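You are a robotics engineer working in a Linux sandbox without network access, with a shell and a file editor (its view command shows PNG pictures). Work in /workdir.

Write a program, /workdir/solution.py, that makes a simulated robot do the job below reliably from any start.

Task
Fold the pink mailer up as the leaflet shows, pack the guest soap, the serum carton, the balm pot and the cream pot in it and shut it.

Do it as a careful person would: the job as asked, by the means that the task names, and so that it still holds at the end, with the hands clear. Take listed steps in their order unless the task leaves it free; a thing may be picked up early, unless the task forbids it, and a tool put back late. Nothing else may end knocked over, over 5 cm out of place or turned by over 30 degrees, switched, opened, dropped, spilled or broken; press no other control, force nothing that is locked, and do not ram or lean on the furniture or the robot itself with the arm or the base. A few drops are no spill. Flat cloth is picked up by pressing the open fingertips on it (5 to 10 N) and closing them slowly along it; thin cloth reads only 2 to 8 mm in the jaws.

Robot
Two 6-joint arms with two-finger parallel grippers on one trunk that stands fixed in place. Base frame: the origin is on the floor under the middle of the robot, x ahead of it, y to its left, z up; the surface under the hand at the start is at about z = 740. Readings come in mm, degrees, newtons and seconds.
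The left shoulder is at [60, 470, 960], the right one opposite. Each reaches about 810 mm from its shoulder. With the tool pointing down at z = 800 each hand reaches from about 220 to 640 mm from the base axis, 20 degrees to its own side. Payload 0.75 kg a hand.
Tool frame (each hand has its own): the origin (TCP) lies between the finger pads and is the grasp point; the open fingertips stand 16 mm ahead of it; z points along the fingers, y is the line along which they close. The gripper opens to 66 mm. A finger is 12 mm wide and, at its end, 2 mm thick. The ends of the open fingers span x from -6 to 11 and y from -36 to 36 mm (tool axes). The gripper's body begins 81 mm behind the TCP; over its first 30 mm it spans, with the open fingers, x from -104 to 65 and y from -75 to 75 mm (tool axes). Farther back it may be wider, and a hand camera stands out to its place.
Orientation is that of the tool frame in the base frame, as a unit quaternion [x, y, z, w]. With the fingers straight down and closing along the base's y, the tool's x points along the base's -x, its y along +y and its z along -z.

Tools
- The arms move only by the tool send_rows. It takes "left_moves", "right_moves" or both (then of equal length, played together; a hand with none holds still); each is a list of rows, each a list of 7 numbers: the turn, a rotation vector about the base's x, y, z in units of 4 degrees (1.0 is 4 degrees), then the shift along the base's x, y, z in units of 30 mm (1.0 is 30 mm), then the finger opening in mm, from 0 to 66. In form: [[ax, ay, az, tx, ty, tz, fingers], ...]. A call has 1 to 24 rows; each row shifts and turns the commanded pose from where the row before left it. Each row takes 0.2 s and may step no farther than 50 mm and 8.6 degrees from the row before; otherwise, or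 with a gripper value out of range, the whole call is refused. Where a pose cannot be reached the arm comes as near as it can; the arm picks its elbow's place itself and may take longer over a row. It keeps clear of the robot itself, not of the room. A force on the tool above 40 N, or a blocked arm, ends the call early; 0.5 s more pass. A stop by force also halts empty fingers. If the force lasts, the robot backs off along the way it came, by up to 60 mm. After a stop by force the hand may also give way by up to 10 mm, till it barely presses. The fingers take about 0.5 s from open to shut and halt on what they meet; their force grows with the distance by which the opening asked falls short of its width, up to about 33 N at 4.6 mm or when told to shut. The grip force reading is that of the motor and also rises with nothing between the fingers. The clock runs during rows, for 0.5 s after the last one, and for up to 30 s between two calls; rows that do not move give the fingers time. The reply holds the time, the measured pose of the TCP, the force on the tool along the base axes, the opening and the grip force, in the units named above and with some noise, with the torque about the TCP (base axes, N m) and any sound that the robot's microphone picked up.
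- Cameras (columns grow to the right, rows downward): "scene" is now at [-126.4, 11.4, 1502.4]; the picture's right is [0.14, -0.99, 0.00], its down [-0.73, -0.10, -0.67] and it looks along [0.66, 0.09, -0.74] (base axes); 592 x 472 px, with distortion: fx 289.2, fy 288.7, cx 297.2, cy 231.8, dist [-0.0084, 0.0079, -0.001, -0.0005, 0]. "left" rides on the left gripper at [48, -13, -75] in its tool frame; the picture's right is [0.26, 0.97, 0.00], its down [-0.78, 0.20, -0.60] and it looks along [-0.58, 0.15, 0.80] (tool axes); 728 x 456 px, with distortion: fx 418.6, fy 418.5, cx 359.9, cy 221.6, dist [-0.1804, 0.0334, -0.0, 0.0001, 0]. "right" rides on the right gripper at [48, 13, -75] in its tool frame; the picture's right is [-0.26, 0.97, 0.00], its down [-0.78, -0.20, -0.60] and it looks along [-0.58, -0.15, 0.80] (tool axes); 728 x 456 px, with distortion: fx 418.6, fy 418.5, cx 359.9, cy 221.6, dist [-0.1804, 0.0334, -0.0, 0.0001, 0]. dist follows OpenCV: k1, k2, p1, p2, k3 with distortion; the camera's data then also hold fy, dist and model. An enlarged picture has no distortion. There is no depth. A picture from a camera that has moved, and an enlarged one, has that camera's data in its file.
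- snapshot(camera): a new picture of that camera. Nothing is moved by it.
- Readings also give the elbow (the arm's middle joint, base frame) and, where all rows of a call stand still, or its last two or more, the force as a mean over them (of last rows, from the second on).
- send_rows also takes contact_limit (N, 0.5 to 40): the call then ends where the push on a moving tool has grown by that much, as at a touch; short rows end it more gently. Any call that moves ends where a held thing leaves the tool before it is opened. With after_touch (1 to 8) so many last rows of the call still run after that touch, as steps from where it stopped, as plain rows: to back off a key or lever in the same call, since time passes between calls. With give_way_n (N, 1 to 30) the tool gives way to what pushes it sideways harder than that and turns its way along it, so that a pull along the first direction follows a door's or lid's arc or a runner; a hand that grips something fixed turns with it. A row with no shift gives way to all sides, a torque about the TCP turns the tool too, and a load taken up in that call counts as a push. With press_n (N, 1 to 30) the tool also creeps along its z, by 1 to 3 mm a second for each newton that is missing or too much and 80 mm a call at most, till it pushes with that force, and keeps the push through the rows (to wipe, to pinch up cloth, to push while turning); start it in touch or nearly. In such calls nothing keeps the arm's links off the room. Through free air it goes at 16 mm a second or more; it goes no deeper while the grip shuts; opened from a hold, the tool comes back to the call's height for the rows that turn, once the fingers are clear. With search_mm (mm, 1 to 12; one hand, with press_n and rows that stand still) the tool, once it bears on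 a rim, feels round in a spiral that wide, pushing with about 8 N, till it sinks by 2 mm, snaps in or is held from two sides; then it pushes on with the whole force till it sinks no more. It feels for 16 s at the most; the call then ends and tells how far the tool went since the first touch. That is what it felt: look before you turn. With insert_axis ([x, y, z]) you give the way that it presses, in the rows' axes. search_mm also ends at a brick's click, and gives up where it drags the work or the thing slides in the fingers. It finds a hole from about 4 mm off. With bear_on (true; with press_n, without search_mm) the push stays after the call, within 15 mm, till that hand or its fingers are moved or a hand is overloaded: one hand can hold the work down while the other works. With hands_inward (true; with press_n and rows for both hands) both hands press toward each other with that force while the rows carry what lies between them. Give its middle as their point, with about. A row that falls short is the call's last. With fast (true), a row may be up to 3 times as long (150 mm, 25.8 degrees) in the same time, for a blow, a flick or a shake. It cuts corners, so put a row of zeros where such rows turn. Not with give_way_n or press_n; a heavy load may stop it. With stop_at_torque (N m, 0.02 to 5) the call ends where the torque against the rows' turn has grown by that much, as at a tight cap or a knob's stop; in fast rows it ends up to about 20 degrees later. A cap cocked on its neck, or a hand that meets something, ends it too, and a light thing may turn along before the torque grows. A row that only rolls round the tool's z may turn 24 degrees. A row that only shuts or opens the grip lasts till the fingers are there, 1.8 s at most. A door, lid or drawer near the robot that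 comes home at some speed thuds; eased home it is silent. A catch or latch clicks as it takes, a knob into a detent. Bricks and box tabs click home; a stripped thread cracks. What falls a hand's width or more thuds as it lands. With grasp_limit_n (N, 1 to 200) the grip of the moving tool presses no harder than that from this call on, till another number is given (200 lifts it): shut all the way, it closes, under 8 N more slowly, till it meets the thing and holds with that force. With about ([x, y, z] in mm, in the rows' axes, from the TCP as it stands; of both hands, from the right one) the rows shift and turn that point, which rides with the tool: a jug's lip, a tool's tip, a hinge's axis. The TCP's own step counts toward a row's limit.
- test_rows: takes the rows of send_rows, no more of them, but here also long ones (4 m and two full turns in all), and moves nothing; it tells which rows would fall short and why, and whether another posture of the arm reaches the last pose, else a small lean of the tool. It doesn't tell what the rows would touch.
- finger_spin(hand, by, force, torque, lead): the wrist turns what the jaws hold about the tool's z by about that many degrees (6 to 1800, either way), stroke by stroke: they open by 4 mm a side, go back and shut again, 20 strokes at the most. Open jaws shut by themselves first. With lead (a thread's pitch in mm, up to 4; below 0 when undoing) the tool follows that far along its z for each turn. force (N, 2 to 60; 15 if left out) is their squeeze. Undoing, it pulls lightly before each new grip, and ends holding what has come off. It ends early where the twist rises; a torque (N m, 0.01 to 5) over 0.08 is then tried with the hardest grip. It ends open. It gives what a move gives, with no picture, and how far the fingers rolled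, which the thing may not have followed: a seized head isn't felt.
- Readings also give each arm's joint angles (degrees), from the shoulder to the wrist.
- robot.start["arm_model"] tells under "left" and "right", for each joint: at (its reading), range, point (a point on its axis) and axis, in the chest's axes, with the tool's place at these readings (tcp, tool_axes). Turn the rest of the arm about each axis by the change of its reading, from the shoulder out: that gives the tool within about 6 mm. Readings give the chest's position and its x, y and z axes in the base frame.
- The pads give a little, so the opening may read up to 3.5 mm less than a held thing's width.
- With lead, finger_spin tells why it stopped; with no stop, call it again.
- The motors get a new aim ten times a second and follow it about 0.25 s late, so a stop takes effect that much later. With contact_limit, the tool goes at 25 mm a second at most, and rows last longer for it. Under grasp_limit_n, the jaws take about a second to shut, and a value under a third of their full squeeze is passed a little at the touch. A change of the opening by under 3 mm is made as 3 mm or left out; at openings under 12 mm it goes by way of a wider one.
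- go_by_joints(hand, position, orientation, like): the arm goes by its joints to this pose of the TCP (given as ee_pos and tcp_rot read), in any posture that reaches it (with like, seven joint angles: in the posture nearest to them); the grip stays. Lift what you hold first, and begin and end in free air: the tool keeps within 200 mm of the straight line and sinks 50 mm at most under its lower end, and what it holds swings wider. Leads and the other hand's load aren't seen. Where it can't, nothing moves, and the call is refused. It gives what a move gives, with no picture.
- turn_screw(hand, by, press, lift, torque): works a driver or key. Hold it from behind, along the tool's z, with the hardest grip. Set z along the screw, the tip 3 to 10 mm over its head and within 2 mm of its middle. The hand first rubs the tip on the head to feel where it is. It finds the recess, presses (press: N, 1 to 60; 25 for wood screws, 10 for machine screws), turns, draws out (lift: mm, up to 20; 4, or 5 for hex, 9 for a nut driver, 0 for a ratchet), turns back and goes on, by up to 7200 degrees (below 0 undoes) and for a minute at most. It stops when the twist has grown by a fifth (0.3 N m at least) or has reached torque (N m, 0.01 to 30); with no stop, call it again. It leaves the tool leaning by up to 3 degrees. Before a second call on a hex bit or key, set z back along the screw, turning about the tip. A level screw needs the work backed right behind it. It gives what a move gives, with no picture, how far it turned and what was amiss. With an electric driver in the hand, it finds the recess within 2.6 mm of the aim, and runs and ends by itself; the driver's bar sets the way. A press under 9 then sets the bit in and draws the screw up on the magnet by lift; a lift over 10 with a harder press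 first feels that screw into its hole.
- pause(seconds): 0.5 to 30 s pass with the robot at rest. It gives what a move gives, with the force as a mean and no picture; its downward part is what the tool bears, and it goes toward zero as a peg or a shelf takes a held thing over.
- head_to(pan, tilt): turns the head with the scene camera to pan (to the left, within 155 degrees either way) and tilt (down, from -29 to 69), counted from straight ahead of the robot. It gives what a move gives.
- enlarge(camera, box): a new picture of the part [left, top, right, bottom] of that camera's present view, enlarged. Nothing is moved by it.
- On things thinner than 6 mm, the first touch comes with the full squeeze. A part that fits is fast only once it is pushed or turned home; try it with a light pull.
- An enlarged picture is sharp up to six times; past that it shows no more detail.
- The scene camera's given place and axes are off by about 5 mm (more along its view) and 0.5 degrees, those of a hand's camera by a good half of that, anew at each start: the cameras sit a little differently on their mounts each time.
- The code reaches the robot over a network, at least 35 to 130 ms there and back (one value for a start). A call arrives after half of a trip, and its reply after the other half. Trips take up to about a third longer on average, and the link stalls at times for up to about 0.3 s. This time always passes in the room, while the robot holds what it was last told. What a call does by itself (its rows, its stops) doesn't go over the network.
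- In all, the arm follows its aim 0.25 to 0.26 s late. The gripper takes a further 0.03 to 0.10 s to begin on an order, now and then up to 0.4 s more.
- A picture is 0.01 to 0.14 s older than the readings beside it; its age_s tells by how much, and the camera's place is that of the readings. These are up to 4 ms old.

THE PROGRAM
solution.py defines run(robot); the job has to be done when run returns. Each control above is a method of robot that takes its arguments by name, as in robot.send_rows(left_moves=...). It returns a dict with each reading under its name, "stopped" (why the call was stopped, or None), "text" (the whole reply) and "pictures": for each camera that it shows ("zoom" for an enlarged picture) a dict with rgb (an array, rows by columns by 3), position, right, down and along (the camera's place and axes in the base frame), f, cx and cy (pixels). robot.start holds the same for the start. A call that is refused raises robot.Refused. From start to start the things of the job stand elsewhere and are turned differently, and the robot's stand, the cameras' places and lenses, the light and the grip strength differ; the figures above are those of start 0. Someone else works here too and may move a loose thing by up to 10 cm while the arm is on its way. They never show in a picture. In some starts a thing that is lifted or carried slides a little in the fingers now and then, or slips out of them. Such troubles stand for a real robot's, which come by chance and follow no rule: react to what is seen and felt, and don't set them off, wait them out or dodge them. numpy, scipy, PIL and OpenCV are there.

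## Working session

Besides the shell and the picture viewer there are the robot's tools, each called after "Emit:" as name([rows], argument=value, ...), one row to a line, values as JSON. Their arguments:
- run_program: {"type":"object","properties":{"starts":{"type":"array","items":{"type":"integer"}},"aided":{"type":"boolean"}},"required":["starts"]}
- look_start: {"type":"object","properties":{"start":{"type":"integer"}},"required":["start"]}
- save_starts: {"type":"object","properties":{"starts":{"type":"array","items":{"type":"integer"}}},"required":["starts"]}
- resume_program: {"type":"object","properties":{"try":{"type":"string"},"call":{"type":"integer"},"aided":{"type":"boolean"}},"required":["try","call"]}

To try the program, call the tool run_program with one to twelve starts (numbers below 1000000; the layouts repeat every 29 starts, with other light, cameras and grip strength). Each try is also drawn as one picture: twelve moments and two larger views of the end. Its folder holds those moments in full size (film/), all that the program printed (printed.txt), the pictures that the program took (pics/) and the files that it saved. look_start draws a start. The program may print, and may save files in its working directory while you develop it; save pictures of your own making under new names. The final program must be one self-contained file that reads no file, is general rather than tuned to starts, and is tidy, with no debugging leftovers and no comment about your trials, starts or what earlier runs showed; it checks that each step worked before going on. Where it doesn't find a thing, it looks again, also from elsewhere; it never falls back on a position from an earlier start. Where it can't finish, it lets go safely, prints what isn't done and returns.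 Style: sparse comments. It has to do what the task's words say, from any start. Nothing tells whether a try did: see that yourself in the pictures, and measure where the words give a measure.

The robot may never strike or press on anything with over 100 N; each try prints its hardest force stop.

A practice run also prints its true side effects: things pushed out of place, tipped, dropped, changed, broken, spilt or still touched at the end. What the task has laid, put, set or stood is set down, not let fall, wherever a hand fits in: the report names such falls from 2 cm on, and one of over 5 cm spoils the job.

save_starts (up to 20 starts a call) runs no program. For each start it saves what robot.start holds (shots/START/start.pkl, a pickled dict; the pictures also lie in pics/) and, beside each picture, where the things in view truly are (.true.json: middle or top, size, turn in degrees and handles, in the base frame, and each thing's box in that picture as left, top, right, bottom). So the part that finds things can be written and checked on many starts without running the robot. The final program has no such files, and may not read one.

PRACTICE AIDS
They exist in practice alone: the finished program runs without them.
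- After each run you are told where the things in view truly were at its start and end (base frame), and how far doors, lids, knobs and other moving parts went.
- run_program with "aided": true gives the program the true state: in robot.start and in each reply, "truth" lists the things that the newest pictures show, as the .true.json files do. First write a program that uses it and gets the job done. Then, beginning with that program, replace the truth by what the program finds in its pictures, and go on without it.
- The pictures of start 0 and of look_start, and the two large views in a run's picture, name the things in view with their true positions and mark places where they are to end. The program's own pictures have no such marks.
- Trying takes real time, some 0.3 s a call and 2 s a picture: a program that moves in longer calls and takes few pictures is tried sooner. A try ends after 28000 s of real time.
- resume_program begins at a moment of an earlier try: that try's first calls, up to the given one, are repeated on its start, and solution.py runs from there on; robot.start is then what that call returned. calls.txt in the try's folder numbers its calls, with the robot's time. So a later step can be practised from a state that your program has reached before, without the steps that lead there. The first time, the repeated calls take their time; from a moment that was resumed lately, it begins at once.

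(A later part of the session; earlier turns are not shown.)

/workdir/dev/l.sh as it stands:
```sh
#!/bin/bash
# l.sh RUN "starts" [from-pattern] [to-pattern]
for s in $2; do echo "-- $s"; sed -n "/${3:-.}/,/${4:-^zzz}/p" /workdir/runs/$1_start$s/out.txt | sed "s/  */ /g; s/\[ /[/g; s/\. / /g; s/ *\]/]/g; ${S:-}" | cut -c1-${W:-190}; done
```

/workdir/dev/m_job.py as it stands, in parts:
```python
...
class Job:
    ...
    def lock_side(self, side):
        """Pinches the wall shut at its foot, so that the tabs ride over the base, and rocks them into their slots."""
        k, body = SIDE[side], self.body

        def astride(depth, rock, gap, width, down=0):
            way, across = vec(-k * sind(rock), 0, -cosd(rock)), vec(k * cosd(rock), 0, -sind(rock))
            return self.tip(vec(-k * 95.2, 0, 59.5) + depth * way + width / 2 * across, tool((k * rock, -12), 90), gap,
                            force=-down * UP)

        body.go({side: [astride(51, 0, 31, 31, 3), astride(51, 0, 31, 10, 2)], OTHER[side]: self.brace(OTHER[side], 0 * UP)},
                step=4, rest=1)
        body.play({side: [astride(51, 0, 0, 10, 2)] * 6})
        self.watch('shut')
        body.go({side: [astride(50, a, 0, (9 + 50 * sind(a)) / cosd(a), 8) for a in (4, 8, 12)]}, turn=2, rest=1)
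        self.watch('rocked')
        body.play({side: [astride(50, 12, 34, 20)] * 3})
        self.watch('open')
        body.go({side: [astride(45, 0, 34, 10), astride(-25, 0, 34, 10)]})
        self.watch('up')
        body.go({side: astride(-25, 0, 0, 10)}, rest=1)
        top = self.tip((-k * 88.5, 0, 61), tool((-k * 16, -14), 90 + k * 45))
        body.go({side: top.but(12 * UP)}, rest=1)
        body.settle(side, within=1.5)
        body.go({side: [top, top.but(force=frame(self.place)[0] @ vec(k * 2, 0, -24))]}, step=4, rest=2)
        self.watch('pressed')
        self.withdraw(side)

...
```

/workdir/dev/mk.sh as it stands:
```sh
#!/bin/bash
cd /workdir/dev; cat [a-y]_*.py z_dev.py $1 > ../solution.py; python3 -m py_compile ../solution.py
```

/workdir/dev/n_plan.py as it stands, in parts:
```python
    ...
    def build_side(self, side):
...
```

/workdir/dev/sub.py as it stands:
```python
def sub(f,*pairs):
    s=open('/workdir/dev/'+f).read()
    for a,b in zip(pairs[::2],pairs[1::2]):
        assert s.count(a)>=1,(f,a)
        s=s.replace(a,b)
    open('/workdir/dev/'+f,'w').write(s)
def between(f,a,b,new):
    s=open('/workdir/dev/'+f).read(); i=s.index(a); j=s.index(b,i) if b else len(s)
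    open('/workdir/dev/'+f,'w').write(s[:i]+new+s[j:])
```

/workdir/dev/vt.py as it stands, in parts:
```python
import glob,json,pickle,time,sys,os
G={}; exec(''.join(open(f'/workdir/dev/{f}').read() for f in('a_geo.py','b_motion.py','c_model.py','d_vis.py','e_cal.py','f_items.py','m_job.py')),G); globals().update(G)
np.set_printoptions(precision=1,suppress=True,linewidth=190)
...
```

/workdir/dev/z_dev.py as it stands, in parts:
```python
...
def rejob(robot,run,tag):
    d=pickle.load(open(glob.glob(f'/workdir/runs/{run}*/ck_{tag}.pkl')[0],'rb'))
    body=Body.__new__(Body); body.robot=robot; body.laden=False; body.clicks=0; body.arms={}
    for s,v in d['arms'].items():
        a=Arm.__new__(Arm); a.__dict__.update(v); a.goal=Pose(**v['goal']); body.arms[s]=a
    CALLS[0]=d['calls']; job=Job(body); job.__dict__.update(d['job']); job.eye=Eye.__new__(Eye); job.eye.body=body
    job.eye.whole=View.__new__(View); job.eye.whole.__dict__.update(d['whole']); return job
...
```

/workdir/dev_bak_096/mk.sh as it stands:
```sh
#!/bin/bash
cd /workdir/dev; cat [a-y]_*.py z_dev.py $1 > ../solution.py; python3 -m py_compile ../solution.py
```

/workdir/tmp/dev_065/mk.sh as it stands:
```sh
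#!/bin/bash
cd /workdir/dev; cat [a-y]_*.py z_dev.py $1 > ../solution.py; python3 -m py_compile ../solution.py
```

```bash
cd /workdir/dev; grep right_raised ../runs/096_start200[146]/out.txt; python3 - <<'E'
from sub import *
sub('m_job.py',"(-k * 88.5, 0, 61)","(-k * 85, 0, 61)")
E
cat > e43.py <<'E'
def run(robot):
    job=rejob(robot,'096_start2004','right_raised'); job.fit=1; WATCH.extend(['roll_side','lock_side'])
    job.build_side('right')
E
./mk.sh e43.py
```

```text
../runs/096_start2001/out.txt:== right_raised call 284 t 545.4
../runs/096_start2004/out.txt:== right_raised call 299 t 590.3
../runs/096_start2006/out.txt:== right_raised call 296 t 556.8
```

Emit:
resume_program(try="096_start2004", call=299, aided=true)

```text
start 2004: the program ran to its end; ended at 645 s after 35 calls; force stops 0; side effects: gift box front is still touched; picture: runs/097_start2004/film.png
truly, at the start (base frame, mm): pink mailer middle [360.0, -47.0, 741.0], turned -75.0 degrees; guest soap middle [314.0, 436.0, 758.0], turned -95.0 degrees; pink mailer inside top [364.0, -46.0, 743.0], turned -75.0 degrees; serum carton middle [396.0, 335.0, 759.0], turned -104.0 degrees; balm pot middle [301.0, 344.0, 757.0], turned -89.0 degrees; cream pot middle [409.0, 424.0, 759.0], turned -111.0 degrees; pink mailer left front ear middle [249.0, 42.0, 741.0], turned to -0.0 degrees (shut 90.0, open 0.0); pink mailer front wall middle [278.0, -69.0, 741.0], turned to 0.0 degrees (shut 90.0, open 0.0); pink mailer left outer wall middle [328.0, 71.0, 741.0], turned to -0.0 degrees (shut 90.0, open 0.0); pink mailer left wall top middle [319.0, 102.0, 741.0], turned to 0.0 degrees (shut 90.0, open 0.0); pink mailer left inner wall middle [311.0, 133.0, 741.0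], turned to 0.0 degrees (shut 90.0, open 0.0); pink mailer left back ear middle [411.0, 86.0, 741.0], turned to 0.0 degrees (shut 90.0, open 0.0); sample board middle [354.0, 384.0, 744.0], turned -99.0 degrees; pink mailer back wall middle [443.0, -24.0, 741.0], turned to -0.0 degrees (shut 90.0, open 0.0); pink mailer right front ear middle [309.0, -180.0, 741.0], turned to -0.0 degrees (shut 90.0, open 0.0); pink mailer right outer wall middle [393.0, -165.0, 741.0], turned to -0.0 degrees (shut 90.0, open 0.0)
truly, at the end (base frame, mm): pink mailer middle [405.0, 6.0, 742.0], turned -103.0 degrees; guest soap middle [314.0, 436.0, 758.0], turned -95.0 degrees; pink mailer inside top [408.0, 5.0, 743.0], turned -103.0 degrees; serum carton middle [396.0, 335.0, 759.0], turned -104.0 degrees; balm pot middle [301.0, 344.0, 757.0], turned -89.0 degrees; cream pot middle [409.0, 424.0, 759.0], turned -111.0 degrees; pink mailer front wall middle [349.0, 20.0, 770.0], turned to 89.6 degrees (shut 90.0, open 0.0); pink mailer left wall top middle [425.0, 94.0, 800.0], turned to 86.8 degrees (shut 90.0, open 0.0); pink mailer left inner wall middle [425.0, 90.0, 771.0], turned to 92.4 degrees (shut 90.0, open 0.0); pink mailer left outer wall middle [426.0, 97.0, 771.0], turned to 89.5 degrees (shut 90.0, open 0.0); pink mailer left back ear middle [456.0, 87.0, 769.0], turned to 89.5 degrees (shut 90.0, open 0.0); pink mailer back wall middle [460.0, -7.0, 771.0], turned to 89.3 degrees (shut 90.0, open 0.0); pink mailer left lid wing middle [485.0, 94.0, 855.0], turned to -0.1 degrees (shut 90.0, open 0.0); pink mailer lid middle [461.0, -7.0, 854.0], turned to 0.3 degrees (shut 90.0, open 0.0); pink mailer right wall top middle [384.0, -81.0, 800.0], turned to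 84.4 degrees (shut 90.0, open 0.0); pink mailer right front ear middle [353.0, -74.0, 769.0], turned to 89.5 degrees (shut 90.0, open 0.0)
truly, parts that move: pink mailer left front ear turns from 90 (shut) to 0 (open) degrees: -0 at the start, -70.4 to 172 on the way, 89.5 at the end; pink mailer front wall turns from 90 (shut) to 0 (open) degrees: 0 at the start, 0 to 158.8 on the way, 89.6 at the end; pink mailer left outer wall turns from 90 (shut) to 0 (open) degrees: -0 at the start, -0.1 to 90.4 on the way, 89.5 at the end; pink mailer left wall top turns from 90 (shut) to 0 (open) degrees: 0 at the start, 0 to 98.9 on the way, 86.8 at the end; pink mailer left inner wall turns from 90 (shut) to 0 (open) degrees: 0 at the start, 0 to 109.9 on the way, 92.4 at the end; pink mailer left back ear turns from 90 (shut) to 0 (open) degrees: 0 at the start, -60.2 to 172 on the way, 89.5 at the end; pink mailer back wall turns from 90 (shut) to 0 (open) degrees: -0 at the start, -0 to 158.4 on the way, 89.3 at the end; pink mailer right front ear turns from 90 (shut) to 0 (open) degrees: -0 at the start, -70.4 to 159 on the way, 89.5 at the end
```

```bash
cd /workdir/dev; W=130 S='s/e\[[^]]*\]//' ./l.sh 097 2004; cat e_cal.py f_items.py; sed -n 1,60p a_geo.py
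```

```text
-- 2004
311 confirm [401 9 -105]  242-3 Rtop=0/7 Rinner=15/8 l:m[-1 3 -1]F[0 2 12]g3
313 shift [399 5 -104]  243-2 Rtop=0/7 Rinner=15/8 l:m[-4 0 -1]F[-1 -1 8]g3
 318 roll_side rolled Rinner=50 Rtop=98 Router=89 Ltop=87 l:m[-5 1 -1]F[-2 0 8]g3 r:m[-2 -1 0]F[0 1 5]g28
 321 lock_side shut Router=90 Rinner=110 Rtop=70 Ltop=87 l:m[-4 1 -1]F[1 0 9]g3 r:m[-1 0 2]F[-1 0 1]g8
322 >> heard: click, click
 323 lock_side rocked Router=90 Rinner=100 Rtop=80 Ltop=87 l:m[-4 1 -1]F[0 -1 8]g3 r:m[-4 -1 1]F[1 -1 5]g13
 325 lock_side open Rinner=99 Router=90 Rtop=80 Ltop=87 l:m[-4 1 -1]F[0 -2 10]g3 r:m[-4 1 5]F[0 0 -1]g34
 327 lock_side up Rtop=80 Ltop=87 Rinner=99 Router=90 l:m[-4 1 -1]F[-1 0 11]g3
 331 lock_side pressed Rtop=83 Rinner=96 Router=90 Ltop=87 l:m[-4 1 -1]F[1 1 8]g3 r:m[1 -1 0]F[-7 4 17]g0
334 expect [400 4 -103]  202-3 fr=90/90 bk=89/89 Router=90 Rtop=44/84~10 Rinner=59~10 l:m[-4 1 -1]F[0 -1 8]g3
== right call 334 t 645.0


# ---------------------------------------------------------------- calibration

def hand_camera(side, q, given, offset, base, mount):
    """True pose of a hand's camera from its given pose."""
    (p0, R0), (p1, R1) = fk(side, q), fk(side, q + offset)
    turn = R1 @ R0.T
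    return p1 + base + turn @ (given[0] - p0) + R1 @ mount[:3], turn @ given[1] @ rv(mount[3:])


def fit_arms(shots, guess):
    """Both arms' joint offsets, base shifts and camera mounts, and the blank's place, from views of the blank."""
    spread = np.tile(vec(1.5, .3, .4, 3, 1.5, 3, 4, 4, 1.2, 3, 3, 3, .3, .3, .3), 2)
    floor = np.diag(vec(.06, .06, .06, .35, .35, .35) ** 2)
    weights = [np.linalg.cholesky(np.linalg.inv(.25 * np.linalg.inv(shot[3][2]) + floor)).T for shot in shots]

    def errors(x):
        return {side: np.split(part, (6, 9)) for side, part in zip(SIDE, (x[:15], x[15:30]))}

    def misfit(x):
        (M, origin), out = frame(x[30:]), [x[:30] / spread]
        for (side, q, given, (t, R, _)), weight in zip(shots, weights):
            tc, Rc = hand_camera(side, q, given, *errors(x)[side])
            out.append(weight @ np.r_[logr(R.T @ M.T @ Rc), (tc - origin) @ M - t])
        return np.concatenate(out)

    x = np.r_[np.zeros(30), guess]
    for loss in ('soft_l1', 'cauchy'):
        x = least_squares(misfit, x, loss=loss, f_scale=2.5).x
    return errors(x), x[30:], np.sqrt(np.mean(misfit(x)[30:].reshape(-1, 6) ** 2, 1))


HAND_POINTS = np.array([[0, 35, 16], [0, -35, 16], [-110, 22, -90], [-110, -22, -90], [-85, 0, -135], [66, 13, -85],
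                        [66, -13, -85], [20, 75, -75], [-20, 75, -75], [20, -75, -75], [-20, -75, -75],
                        [0, 30, -200], [0, -30, -200]], float)
PARK = {s: Pose(vec(330, 450 * k, 1060), DOWN, 66) for s, k in SIDE.items()}


def survey_poses(side, place):
    """Varied postures whose camera shows the blank."""
    M, origin, k = rz(place[2]), vec(place[0], place[1], TABLE), SIDE[side]
    eye, sight = vec(49, -13 * k, -75), unit([-.45, .13 * k, .9])
    rng, found = np.random.default_rng(0), []
    for _ in range(6000):
        R = rz(rng.uniform(-180, 180)) @ ry(rng.uniform(0, 55)) @ rz(rng.uniform(-180, 180)) @ DOWN
        if (R @ sight)[2] > -.7:
            continue
        p = origin + M @ vec(0, 35, 0) - R @ (sight * rng.uniform(280, 350) + eye)
        q, B = ik(side, p, R), p + HAND_POINTS @ R.T
        if q is None or slack(q) < 12 or q[4] < 25 or abs(q[3]) > 70 or abs(q[5]) > 130 or B[:, 2].min() < 860:
            continue
        if np.any((B[:, 0] < 220) & (B[:, 2] < 900)) or np.any((B[:, 0] > 430) & (B[:, 1] > 20) & (B[:, 2] < 1050)):
            continue
        found.append((q, Pose(p, R, 66)))
        if len(found) == 150:
            break
    Q = np.array([q for q, _ in found]) * vec(1, 1, 1, 1.5, 1.5, .7)
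    chosen = [int(np.linalg.norm(Q - Q.mean(0), axis=1).argmin())]
    while len(chosen) < min(7, len(found)):
        chosen.append(int(np.linalg.norm(Q[:, None] - Q[chosen], axis=2).min(1).argmax()))
    return [found[i][1] for i in sorted(chosen, key=lambda i: Q[i, 5] * k)]


def calibrate(body, place):
    """Finds both arms' errors and the blank's true place from the hand cameras; None if the views disagree."""
    shots = []
    for side, arm in body.arms.items():
        for pose in survey_poses(side, place):
            body.swing({side: pose})
            view = View(body.look(side))
            found = camera_over_blank(view, place)
            if found:
                shots.append((side, arm.q.copy(), (view.t, view.R), found))
        body.swing({side: PARK[side]})
    if len({shot[0] for shot in shots}) < 2:
        return None
    errors, place, misfit = fit_arms(shots, place)
    note('cal', misfit, *[np.concatenate(e) for e in errors.values()])
    if any(sum(shot[0] == side and m < 2.5 for shot, m in zip(shots, misfit)) < 5 for side in SIDE):
        return None
    for side, arm in body.arms.items():
        arm.offset, arm.base, arm.mount = errors[side]
        arm.goal = Pose(*arm.pose(arm.target), 66)
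    return place


# ---------------------------------------------------------------- the things to pack

BOARD, FLOOR = TABLE + 8, TABLE + CARD
# name: length, width, height, depth of its coloured part, its colour and the range of its hues
ITEMS = {'guest soap': (58, 38, 20, 20, (1, .83, .57), (21, 41)), 'serum carton': (62, 22, 22, 22, (.33, 1, .96), (156, 191)),
         'balm pot': (40, 40, 18, 8, (1, .88, .26), (37, 75)), 'cream pot': (38, 38, 22, 9, (.81, .59, 1), (252, 289))}


def oblong(name):
    return ITEMS[name][0] > ITEMS[name][1]


def footprint(name, place, parts=1):
    if oblong(name):
        rim = vec((1, 1), (1, -1), (-1, -1), (-1, 1))
        rim = np.vstack(np.linspace(rim, np.roll(rim, 1, 0), parts, endpoint=False))
    else:
        rim = np.c_[cosd(np.arange(0, 360, 15)), sind(np.arange(0, 360, 15))]
    return place[:2] + rim * ITEMS[name][:2] / 2 @ rz(place[2])[:2, :2].T


def likeness(view, name):
    """1 on a thing's colour, about 0 on glare and in the dark, -1 elsewhere."""
    colour, (low, high) = ITEMS[name][4:]
    rgb = cv2.GaussianBlur(view.rgb.astype(np.float32), (0, 0), .8)
    white, clipped, rgb = rgb.min(2) > 230, rgb > 247, rgb / view.cast / 255
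    gain = np.where(rgb * ~clipped == (rgb * ~clipped).max(2, keepdims=True), rgb / colour, 0).max(2, keepdims=True)
    rgb = np.where(clipped & ~white[..., None], np.clip(gain * colour, rgb, 1.35 * rgb), rgb)
    h, s, v = np.moveaxis(cv2.cvtColor(rgb.astype(np.float32), cv2.COLOR_RGB2HSV), 2, 0)
    h = h + 25 * (s * np.minimum(v, .9) - .38) * (h < 100)
    tinted = np.clip(np.minimum(h - low, high - h) / 6 + .5, 0, 1) * np.clip((s - .12) / .12, 0, 1) * (v > .2)
    match = tinted * np.clip((s + min(colour) - .71) / .12, 0, 1)
    dark = np.clip((.36 - v) / .08, 0, 1)
    glare = np.max([np.clip((v - .7) / .1, 0, 1) * np.clip((.25 - s) / .1, 0, 1), white, tinted * (v > .5)], 0)
    return (match - (1 - match) * (1 - dark - 1.3 * glare)).astype(np.float32)


def find_item(view, name, floor, near=None):
    """x, y, yaw and floor of a thing that stands at this height; None if it isn't seen."""
    length, width, height, depth = ITEMS[name][:4]
    like = likeness(view, name)
    sums, strays = (np.pad(np.cumsum(image, 1), ((0, 0), (1, 0))) for image in (like, np.maximum(like, 0)))

    def inside(place, image, grown=0):
        rim = footprint(name, place)
        rim += grown * (rim - place[:2]) / np.linalg.norm(rim - place[:2], axis=1)[:, None]
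        uv = view.project(np.vstack([np.c_[rim, np.full(len(rim), floor + height - d)] for d in (0, depth)]))
        a = cv2.convexHull(uv.astype(np.float32))[:, 0]
        b, rows = np.roll(a, -1, 0), np.arange(len(like))[:, None]
        crossing = (a[:, 1] <= rows) != (b[:, 1] <= rows)
        x = a[:, 0] + (rows - a[:, 1]) * (b - a)[:, 0] / np.where(crossing, (b - a)[:, 1], 1)
        x = np.clip(x + .5, 0, like.shape[1])[crossing].astype(np.float32).reshape(-1, 2)
        if not len(x):
            return 0, 1
        ends = sample(image, np.dstack([np.sort(x, 1), np.broadcast_to(rows, crossing.shape)[crossing].reshape(-1, 2)]))
        return (ends[:, 1] - ends[:, 0]).sum(), cv2.contourArea(a)

    found = []
    _, _, stats, centres = cv2.connectedComponentsWithStats(
        cv2.morphologyEx((like > .5).astype(np.uint8), cv2.MORPH_CLOSE, np.ones((3, 3))))
    for i in 1 + np.argsort(-stats[1:, 4])[:6]:
        P = view.ground(centres[i], floor + height - depth / 3)
        if not 150 < P[0] < 660 or not -340 < P[1] < 620 or near is not None and np.linalg.norm(P[:2] - near[:2]) > 45 \
                or not .1 < stats[i, 4] / (length * width * view.scale(P) ** 2) < 4:
            continue
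        moves = np.vstack([np.zeros(3), np.eye(3), -np.eye(3)]) * (1, 1, 2 * oblong(name))
        place = max((vec(*P[:2], a) for a in range(0, 180, 12)), key=lambda p: inside(p, sums)[0])
        for step in (6, 6, 6, 3, 3, 3, 3, 1.5, 1.5, 1.5, 1.5, .7, .7, .7, .7, .3, .3, .3):
            place = max(place + step * moves, key=lambda p: inside(p, sums)[0])
        (score, area), spill = inside(place, sums), inside(place, strays, 9)[0] - inside(place, strays, 2)[0]
        found.append((np.r_[place, floor], (score - spill) / area))
    return max(found + [(None, .3 if near is None else .15)], key=lambda f: f[1])[0]


def in_box(view, name, box, slot=None):
    """Whether enough of a thing's colour shows between the walls of the box; at its slot, glare counts too."""
    M, origin = frame(box)
    grid = np.stack(np.meshgrid(np.arange(-84., 85), np.arange(-40., 54), ITEMS[name][2] + CARD), -1)
    like = sample(likeness(view, name), view.project(origin + grid @ M.T))
    if slot is not None:
        like += .3 * (np.linalg.norm(grid[..., :2] - slot, axis=-1) < 18)
    return np.sum(like > .5) > .2 * ITEMS[name][0] * ITEMS[name][1]


def spot(view, name, box):
    """Where a thing stands: on the board, on the mat or in the box; None if it isn't seen."""
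    place, (M, origin) = find_item(view, name, BOARD), frame(box)
    if place is None:
        return None
    if np.all(np.abs((place[:2] - origin[:2]) @ M[:2, :2]) < (92, 58)):
        return find_item(view, name, FLOOR, place)
    ring = place[:2] + 1.5 * (footprint(name, place, 6) - place[:2])
    if np.mean(sample(view.tone, view.project(np.c_[ring, np.full(len(ring), BOARD)])) < -.55) > .5:
        return find_item(view, name, TABLE, place)
    return place
import re
from collections import Counter
from contextlib import suppress
from itertools import product

import numpy as np
import cv2
from scipy.optimize import least_squares
from scipy.spatial.transform import Rotation

TABLE = 740.0
SIDE = {'left': 1, 'right': -1}
DOWN = np.array([[-1., 0, 0], [0, 1, 0], [0, 0, -1]])
UP = np.array([0., 0, 1])


class Failed(Exception):
    """A step cannot be done."""


class Stopped(Failed):
    """A move or a look went wrong; the step may be begun anew."""


def vec(*v):
    return np.array(v, float)


def unit(v):
    return np.asarray(v, float) / np.linalg.norm(v)


def sind(a):
    return np.sin(np.radians(a))


def cosd(a):
    return np.cos(np.radians(a))


def atand(y, x):
    return np.degrees(np.arctan2(y, x))


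def wrap(a, period=360):
    return (a + period / 2) % period - period / 2


def rv(v):
    return cv2.Rodrigues(np.radians(np.asarray(v, float)))[0]


def logr(R):
    return np.degrees(Rotation.from_matrix(R).as_rotvec())


def rx(a):
    c, s = cosd(a), sind(a)
    return np.array([[1, 0, 0], [0, c, -s], [0, s, c]])
```

```bash
cd /workdir/dev; ls -la; wc -l [a-z]_*.py; cat mk.sh; cat e2.py e42.py e43.py; ls /workdir/runs | tail -30
```

```text
total 340
drwxr-xr-x  3 agent agent  4096 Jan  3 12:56 .
drwxr-xr-x 12 agent agent  4096 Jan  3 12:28 ..
-rw-r--r--  1 agent agent  3703 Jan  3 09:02 a_geo.py
-rw-r--r--  1 agent agent  9169 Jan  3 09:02 b_motion.py
-rw-r--r--  1 agent agent  3062 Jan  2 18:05 c_model.py
-rw-r--r--  1 agent agent   902 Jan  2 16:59 cam.py
-rw-r--r--  1 agent agent 15759 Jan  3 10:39 d_vis.py
-rw-r--r--  1 agent agent  1208 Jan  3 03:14 data24.py
-rw-r--r--  1 agent agent  3182 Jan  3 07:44 dry.py
-rw-r--r--  1 agent agent  1193 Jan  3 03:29 e1.py
-rw-r--r--  1 agent agent     0 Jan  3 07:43 e2.py
-rw-r--r--  1 agent agent   535 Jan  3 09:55 e3.py
-rw-r--r--  1 agent agent  1204 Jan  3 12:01 e40.py
-rw-r--r--  1 agent agent   807 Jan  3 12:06 e41.py
-rw-r--r--  1 agent agent    26 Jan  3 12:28 e42.py
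-rw-r--r--  1 agent agent   148 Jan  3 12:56 e43.py
-rw-r--r--  1 agent agent  4094 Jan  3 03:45 e_cal.py
-rw-r--r--  1 agent agent  5417 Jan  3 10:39 f_items.py
-rw-r--r--  1 agent agent   329 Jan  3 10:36 j.sh
-rwxr-xr-x  1 agent agent   242 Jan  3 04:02 l.sh
-rw-r--r--  1 agent agent 37252 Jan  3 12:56 m_job.py
-rwxr-xr-x  1 agent agent   111 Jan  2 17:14 mk.sh
-rw-r--r--  1 agent agent   884 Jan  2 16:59 mont.py
-rw-r--r--  1 agent agent 12955 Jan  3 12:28 n_plan.py
-rwxr-xr-x  1 agent agent   128 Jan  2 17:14 o.sh
-rw-r--r--  1 agent agent  2948 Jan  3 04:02 off.py
-rw-r--r--  1 agent agent  1224 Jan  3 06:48 og.py
drwxr-xr-x  2 agent agent  4096 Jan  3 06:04 old
-rw-r--r--  1 agent agent  4760 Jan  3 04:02 opt.py
-rw-r--r--  1 agent agent  1178 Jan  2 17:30 plot.py
-rwxr-xr-x  1 agent agent   380 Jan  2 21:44 r.sh
-rw-r--r--  1 agent agent   623 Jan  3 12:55 sm.sh
-rw-r--r--  1 agent agent   364 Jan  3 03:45 sub.py
-rw-r--r--  1 agent agent   605 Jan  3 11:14 t1.py
-rw-r--r--  1 agent agent   611 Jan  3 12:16 t2.py
-rw-r--r--  1 agent agent   532 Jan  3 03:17 v1.py
-rw-r--r--  1 agent agent   464 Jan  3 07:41 v10.py
-rw-r--r--  1 agent agent   953 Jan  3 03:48 v11.py
-rw-r--r--  1 agent agent  1586 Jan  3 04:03 v12.py
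-rw-r--r--  1 agent agent  1272 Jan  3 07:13 v13.py
-rw-r--r--  1 agent agent  1994 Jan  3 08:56 v14.py
-rw-r--r--  1 agent agent  1259 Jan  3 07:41 v15.py
-rw-r--r--  1 agent agent  1212 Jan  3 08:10 v16.py
-rw-r--r--  1 agent agent  1489 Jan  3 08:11 v17.py
-rw-r--r--  1 agent agent  2188 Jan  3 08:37 v18.py
-rw-r--r--  1 agent agent   686 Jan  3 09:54 v19.py
-rw-r--r--  1 agent agent  1353 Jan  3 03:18 v2.py
-rw-r--r--  1 agent agent   311 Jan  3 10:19 v20.py
-rw-r--r--  1 agent agent   386 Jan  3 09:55 v21.py
-rw-r--r--  1 agent agent  1181 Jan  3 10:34 v22.py
-rw-r--r--  1 agent agent   700 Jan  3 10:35 v23.py
-rw-r--r--  1 agent agent  1631 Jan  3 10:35 v24.py
-rw-r--r--  1 agent agent   641 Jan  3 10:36 v25.py
-rw-r--r--  1 agent agent   963 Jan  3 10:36 v26.py
-rw-r--r--  1 agent agent   694 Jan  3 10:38 v27.py
-rw-r--r--  1 agent agent   366 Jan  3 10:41 v28.py
-rw-r--r--  1 agent agent  1322 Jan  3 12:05 v29.py
-rw-r--r--  1 agent agent   863 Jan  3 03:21 v3.py
-rw-r--r--  1 agent agent   549 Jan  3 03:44 v4.py
-rw-r--r--  1 agent agent  1840 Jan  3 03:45 v5.py
-rw-r--r--  1 agent agent   994 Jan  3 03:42 v6.py
-rw-r--r--  1 agent agent  1091 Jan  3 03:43 v7.py
-rw-r--r--  1 agent agent   453 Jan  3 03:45 v8.py
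-rw-r--r--  1 agent agent  1574 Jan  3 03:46 v9.py
-rw-r--r--  1 agent agent  1042 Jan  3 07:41 vt.py
-rw-r--r--  1 agent agent  5839 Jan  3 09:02 z_dev.py
  141 a_geo.py
  192 b_motion.py
   66 c_model.py
  300 d_vis.py
   85 e_cal.py
   97 f_items.py
  704 m_job.py
  299 n_plan.py
   81 z_dev.py
 1965 total
#!/bin/bash
cd /workdir/dev; cat [a-y]_*.py z_dev.py $1 > ../solution.py; python3 -m py_compile ../solution.py
WATCH.append('roll_side')
def run(robot):
    job=rejob(robot,'096_start2004','right_raised'); job.fit=1; WATCH.extend(['roll_side','lock_side'])
    job.build_side('right')
087_start1014
087_start1019
087_start1023
087_start1034
087_start1036
087_start1039
087_start1040
087_start1066
087_start1071
088_start1019
089_start1034
090_start1034
091_start1019
092_start1019
093_start1019
094_start1019
095_start1019
096_start2000
096_start2001
096_start2002
096_start2003
096_start2004
096_start2005
096_start2006
096_start2007
096_start2008
096_start2009
096_start2010
096_start2011
097_start2004
```

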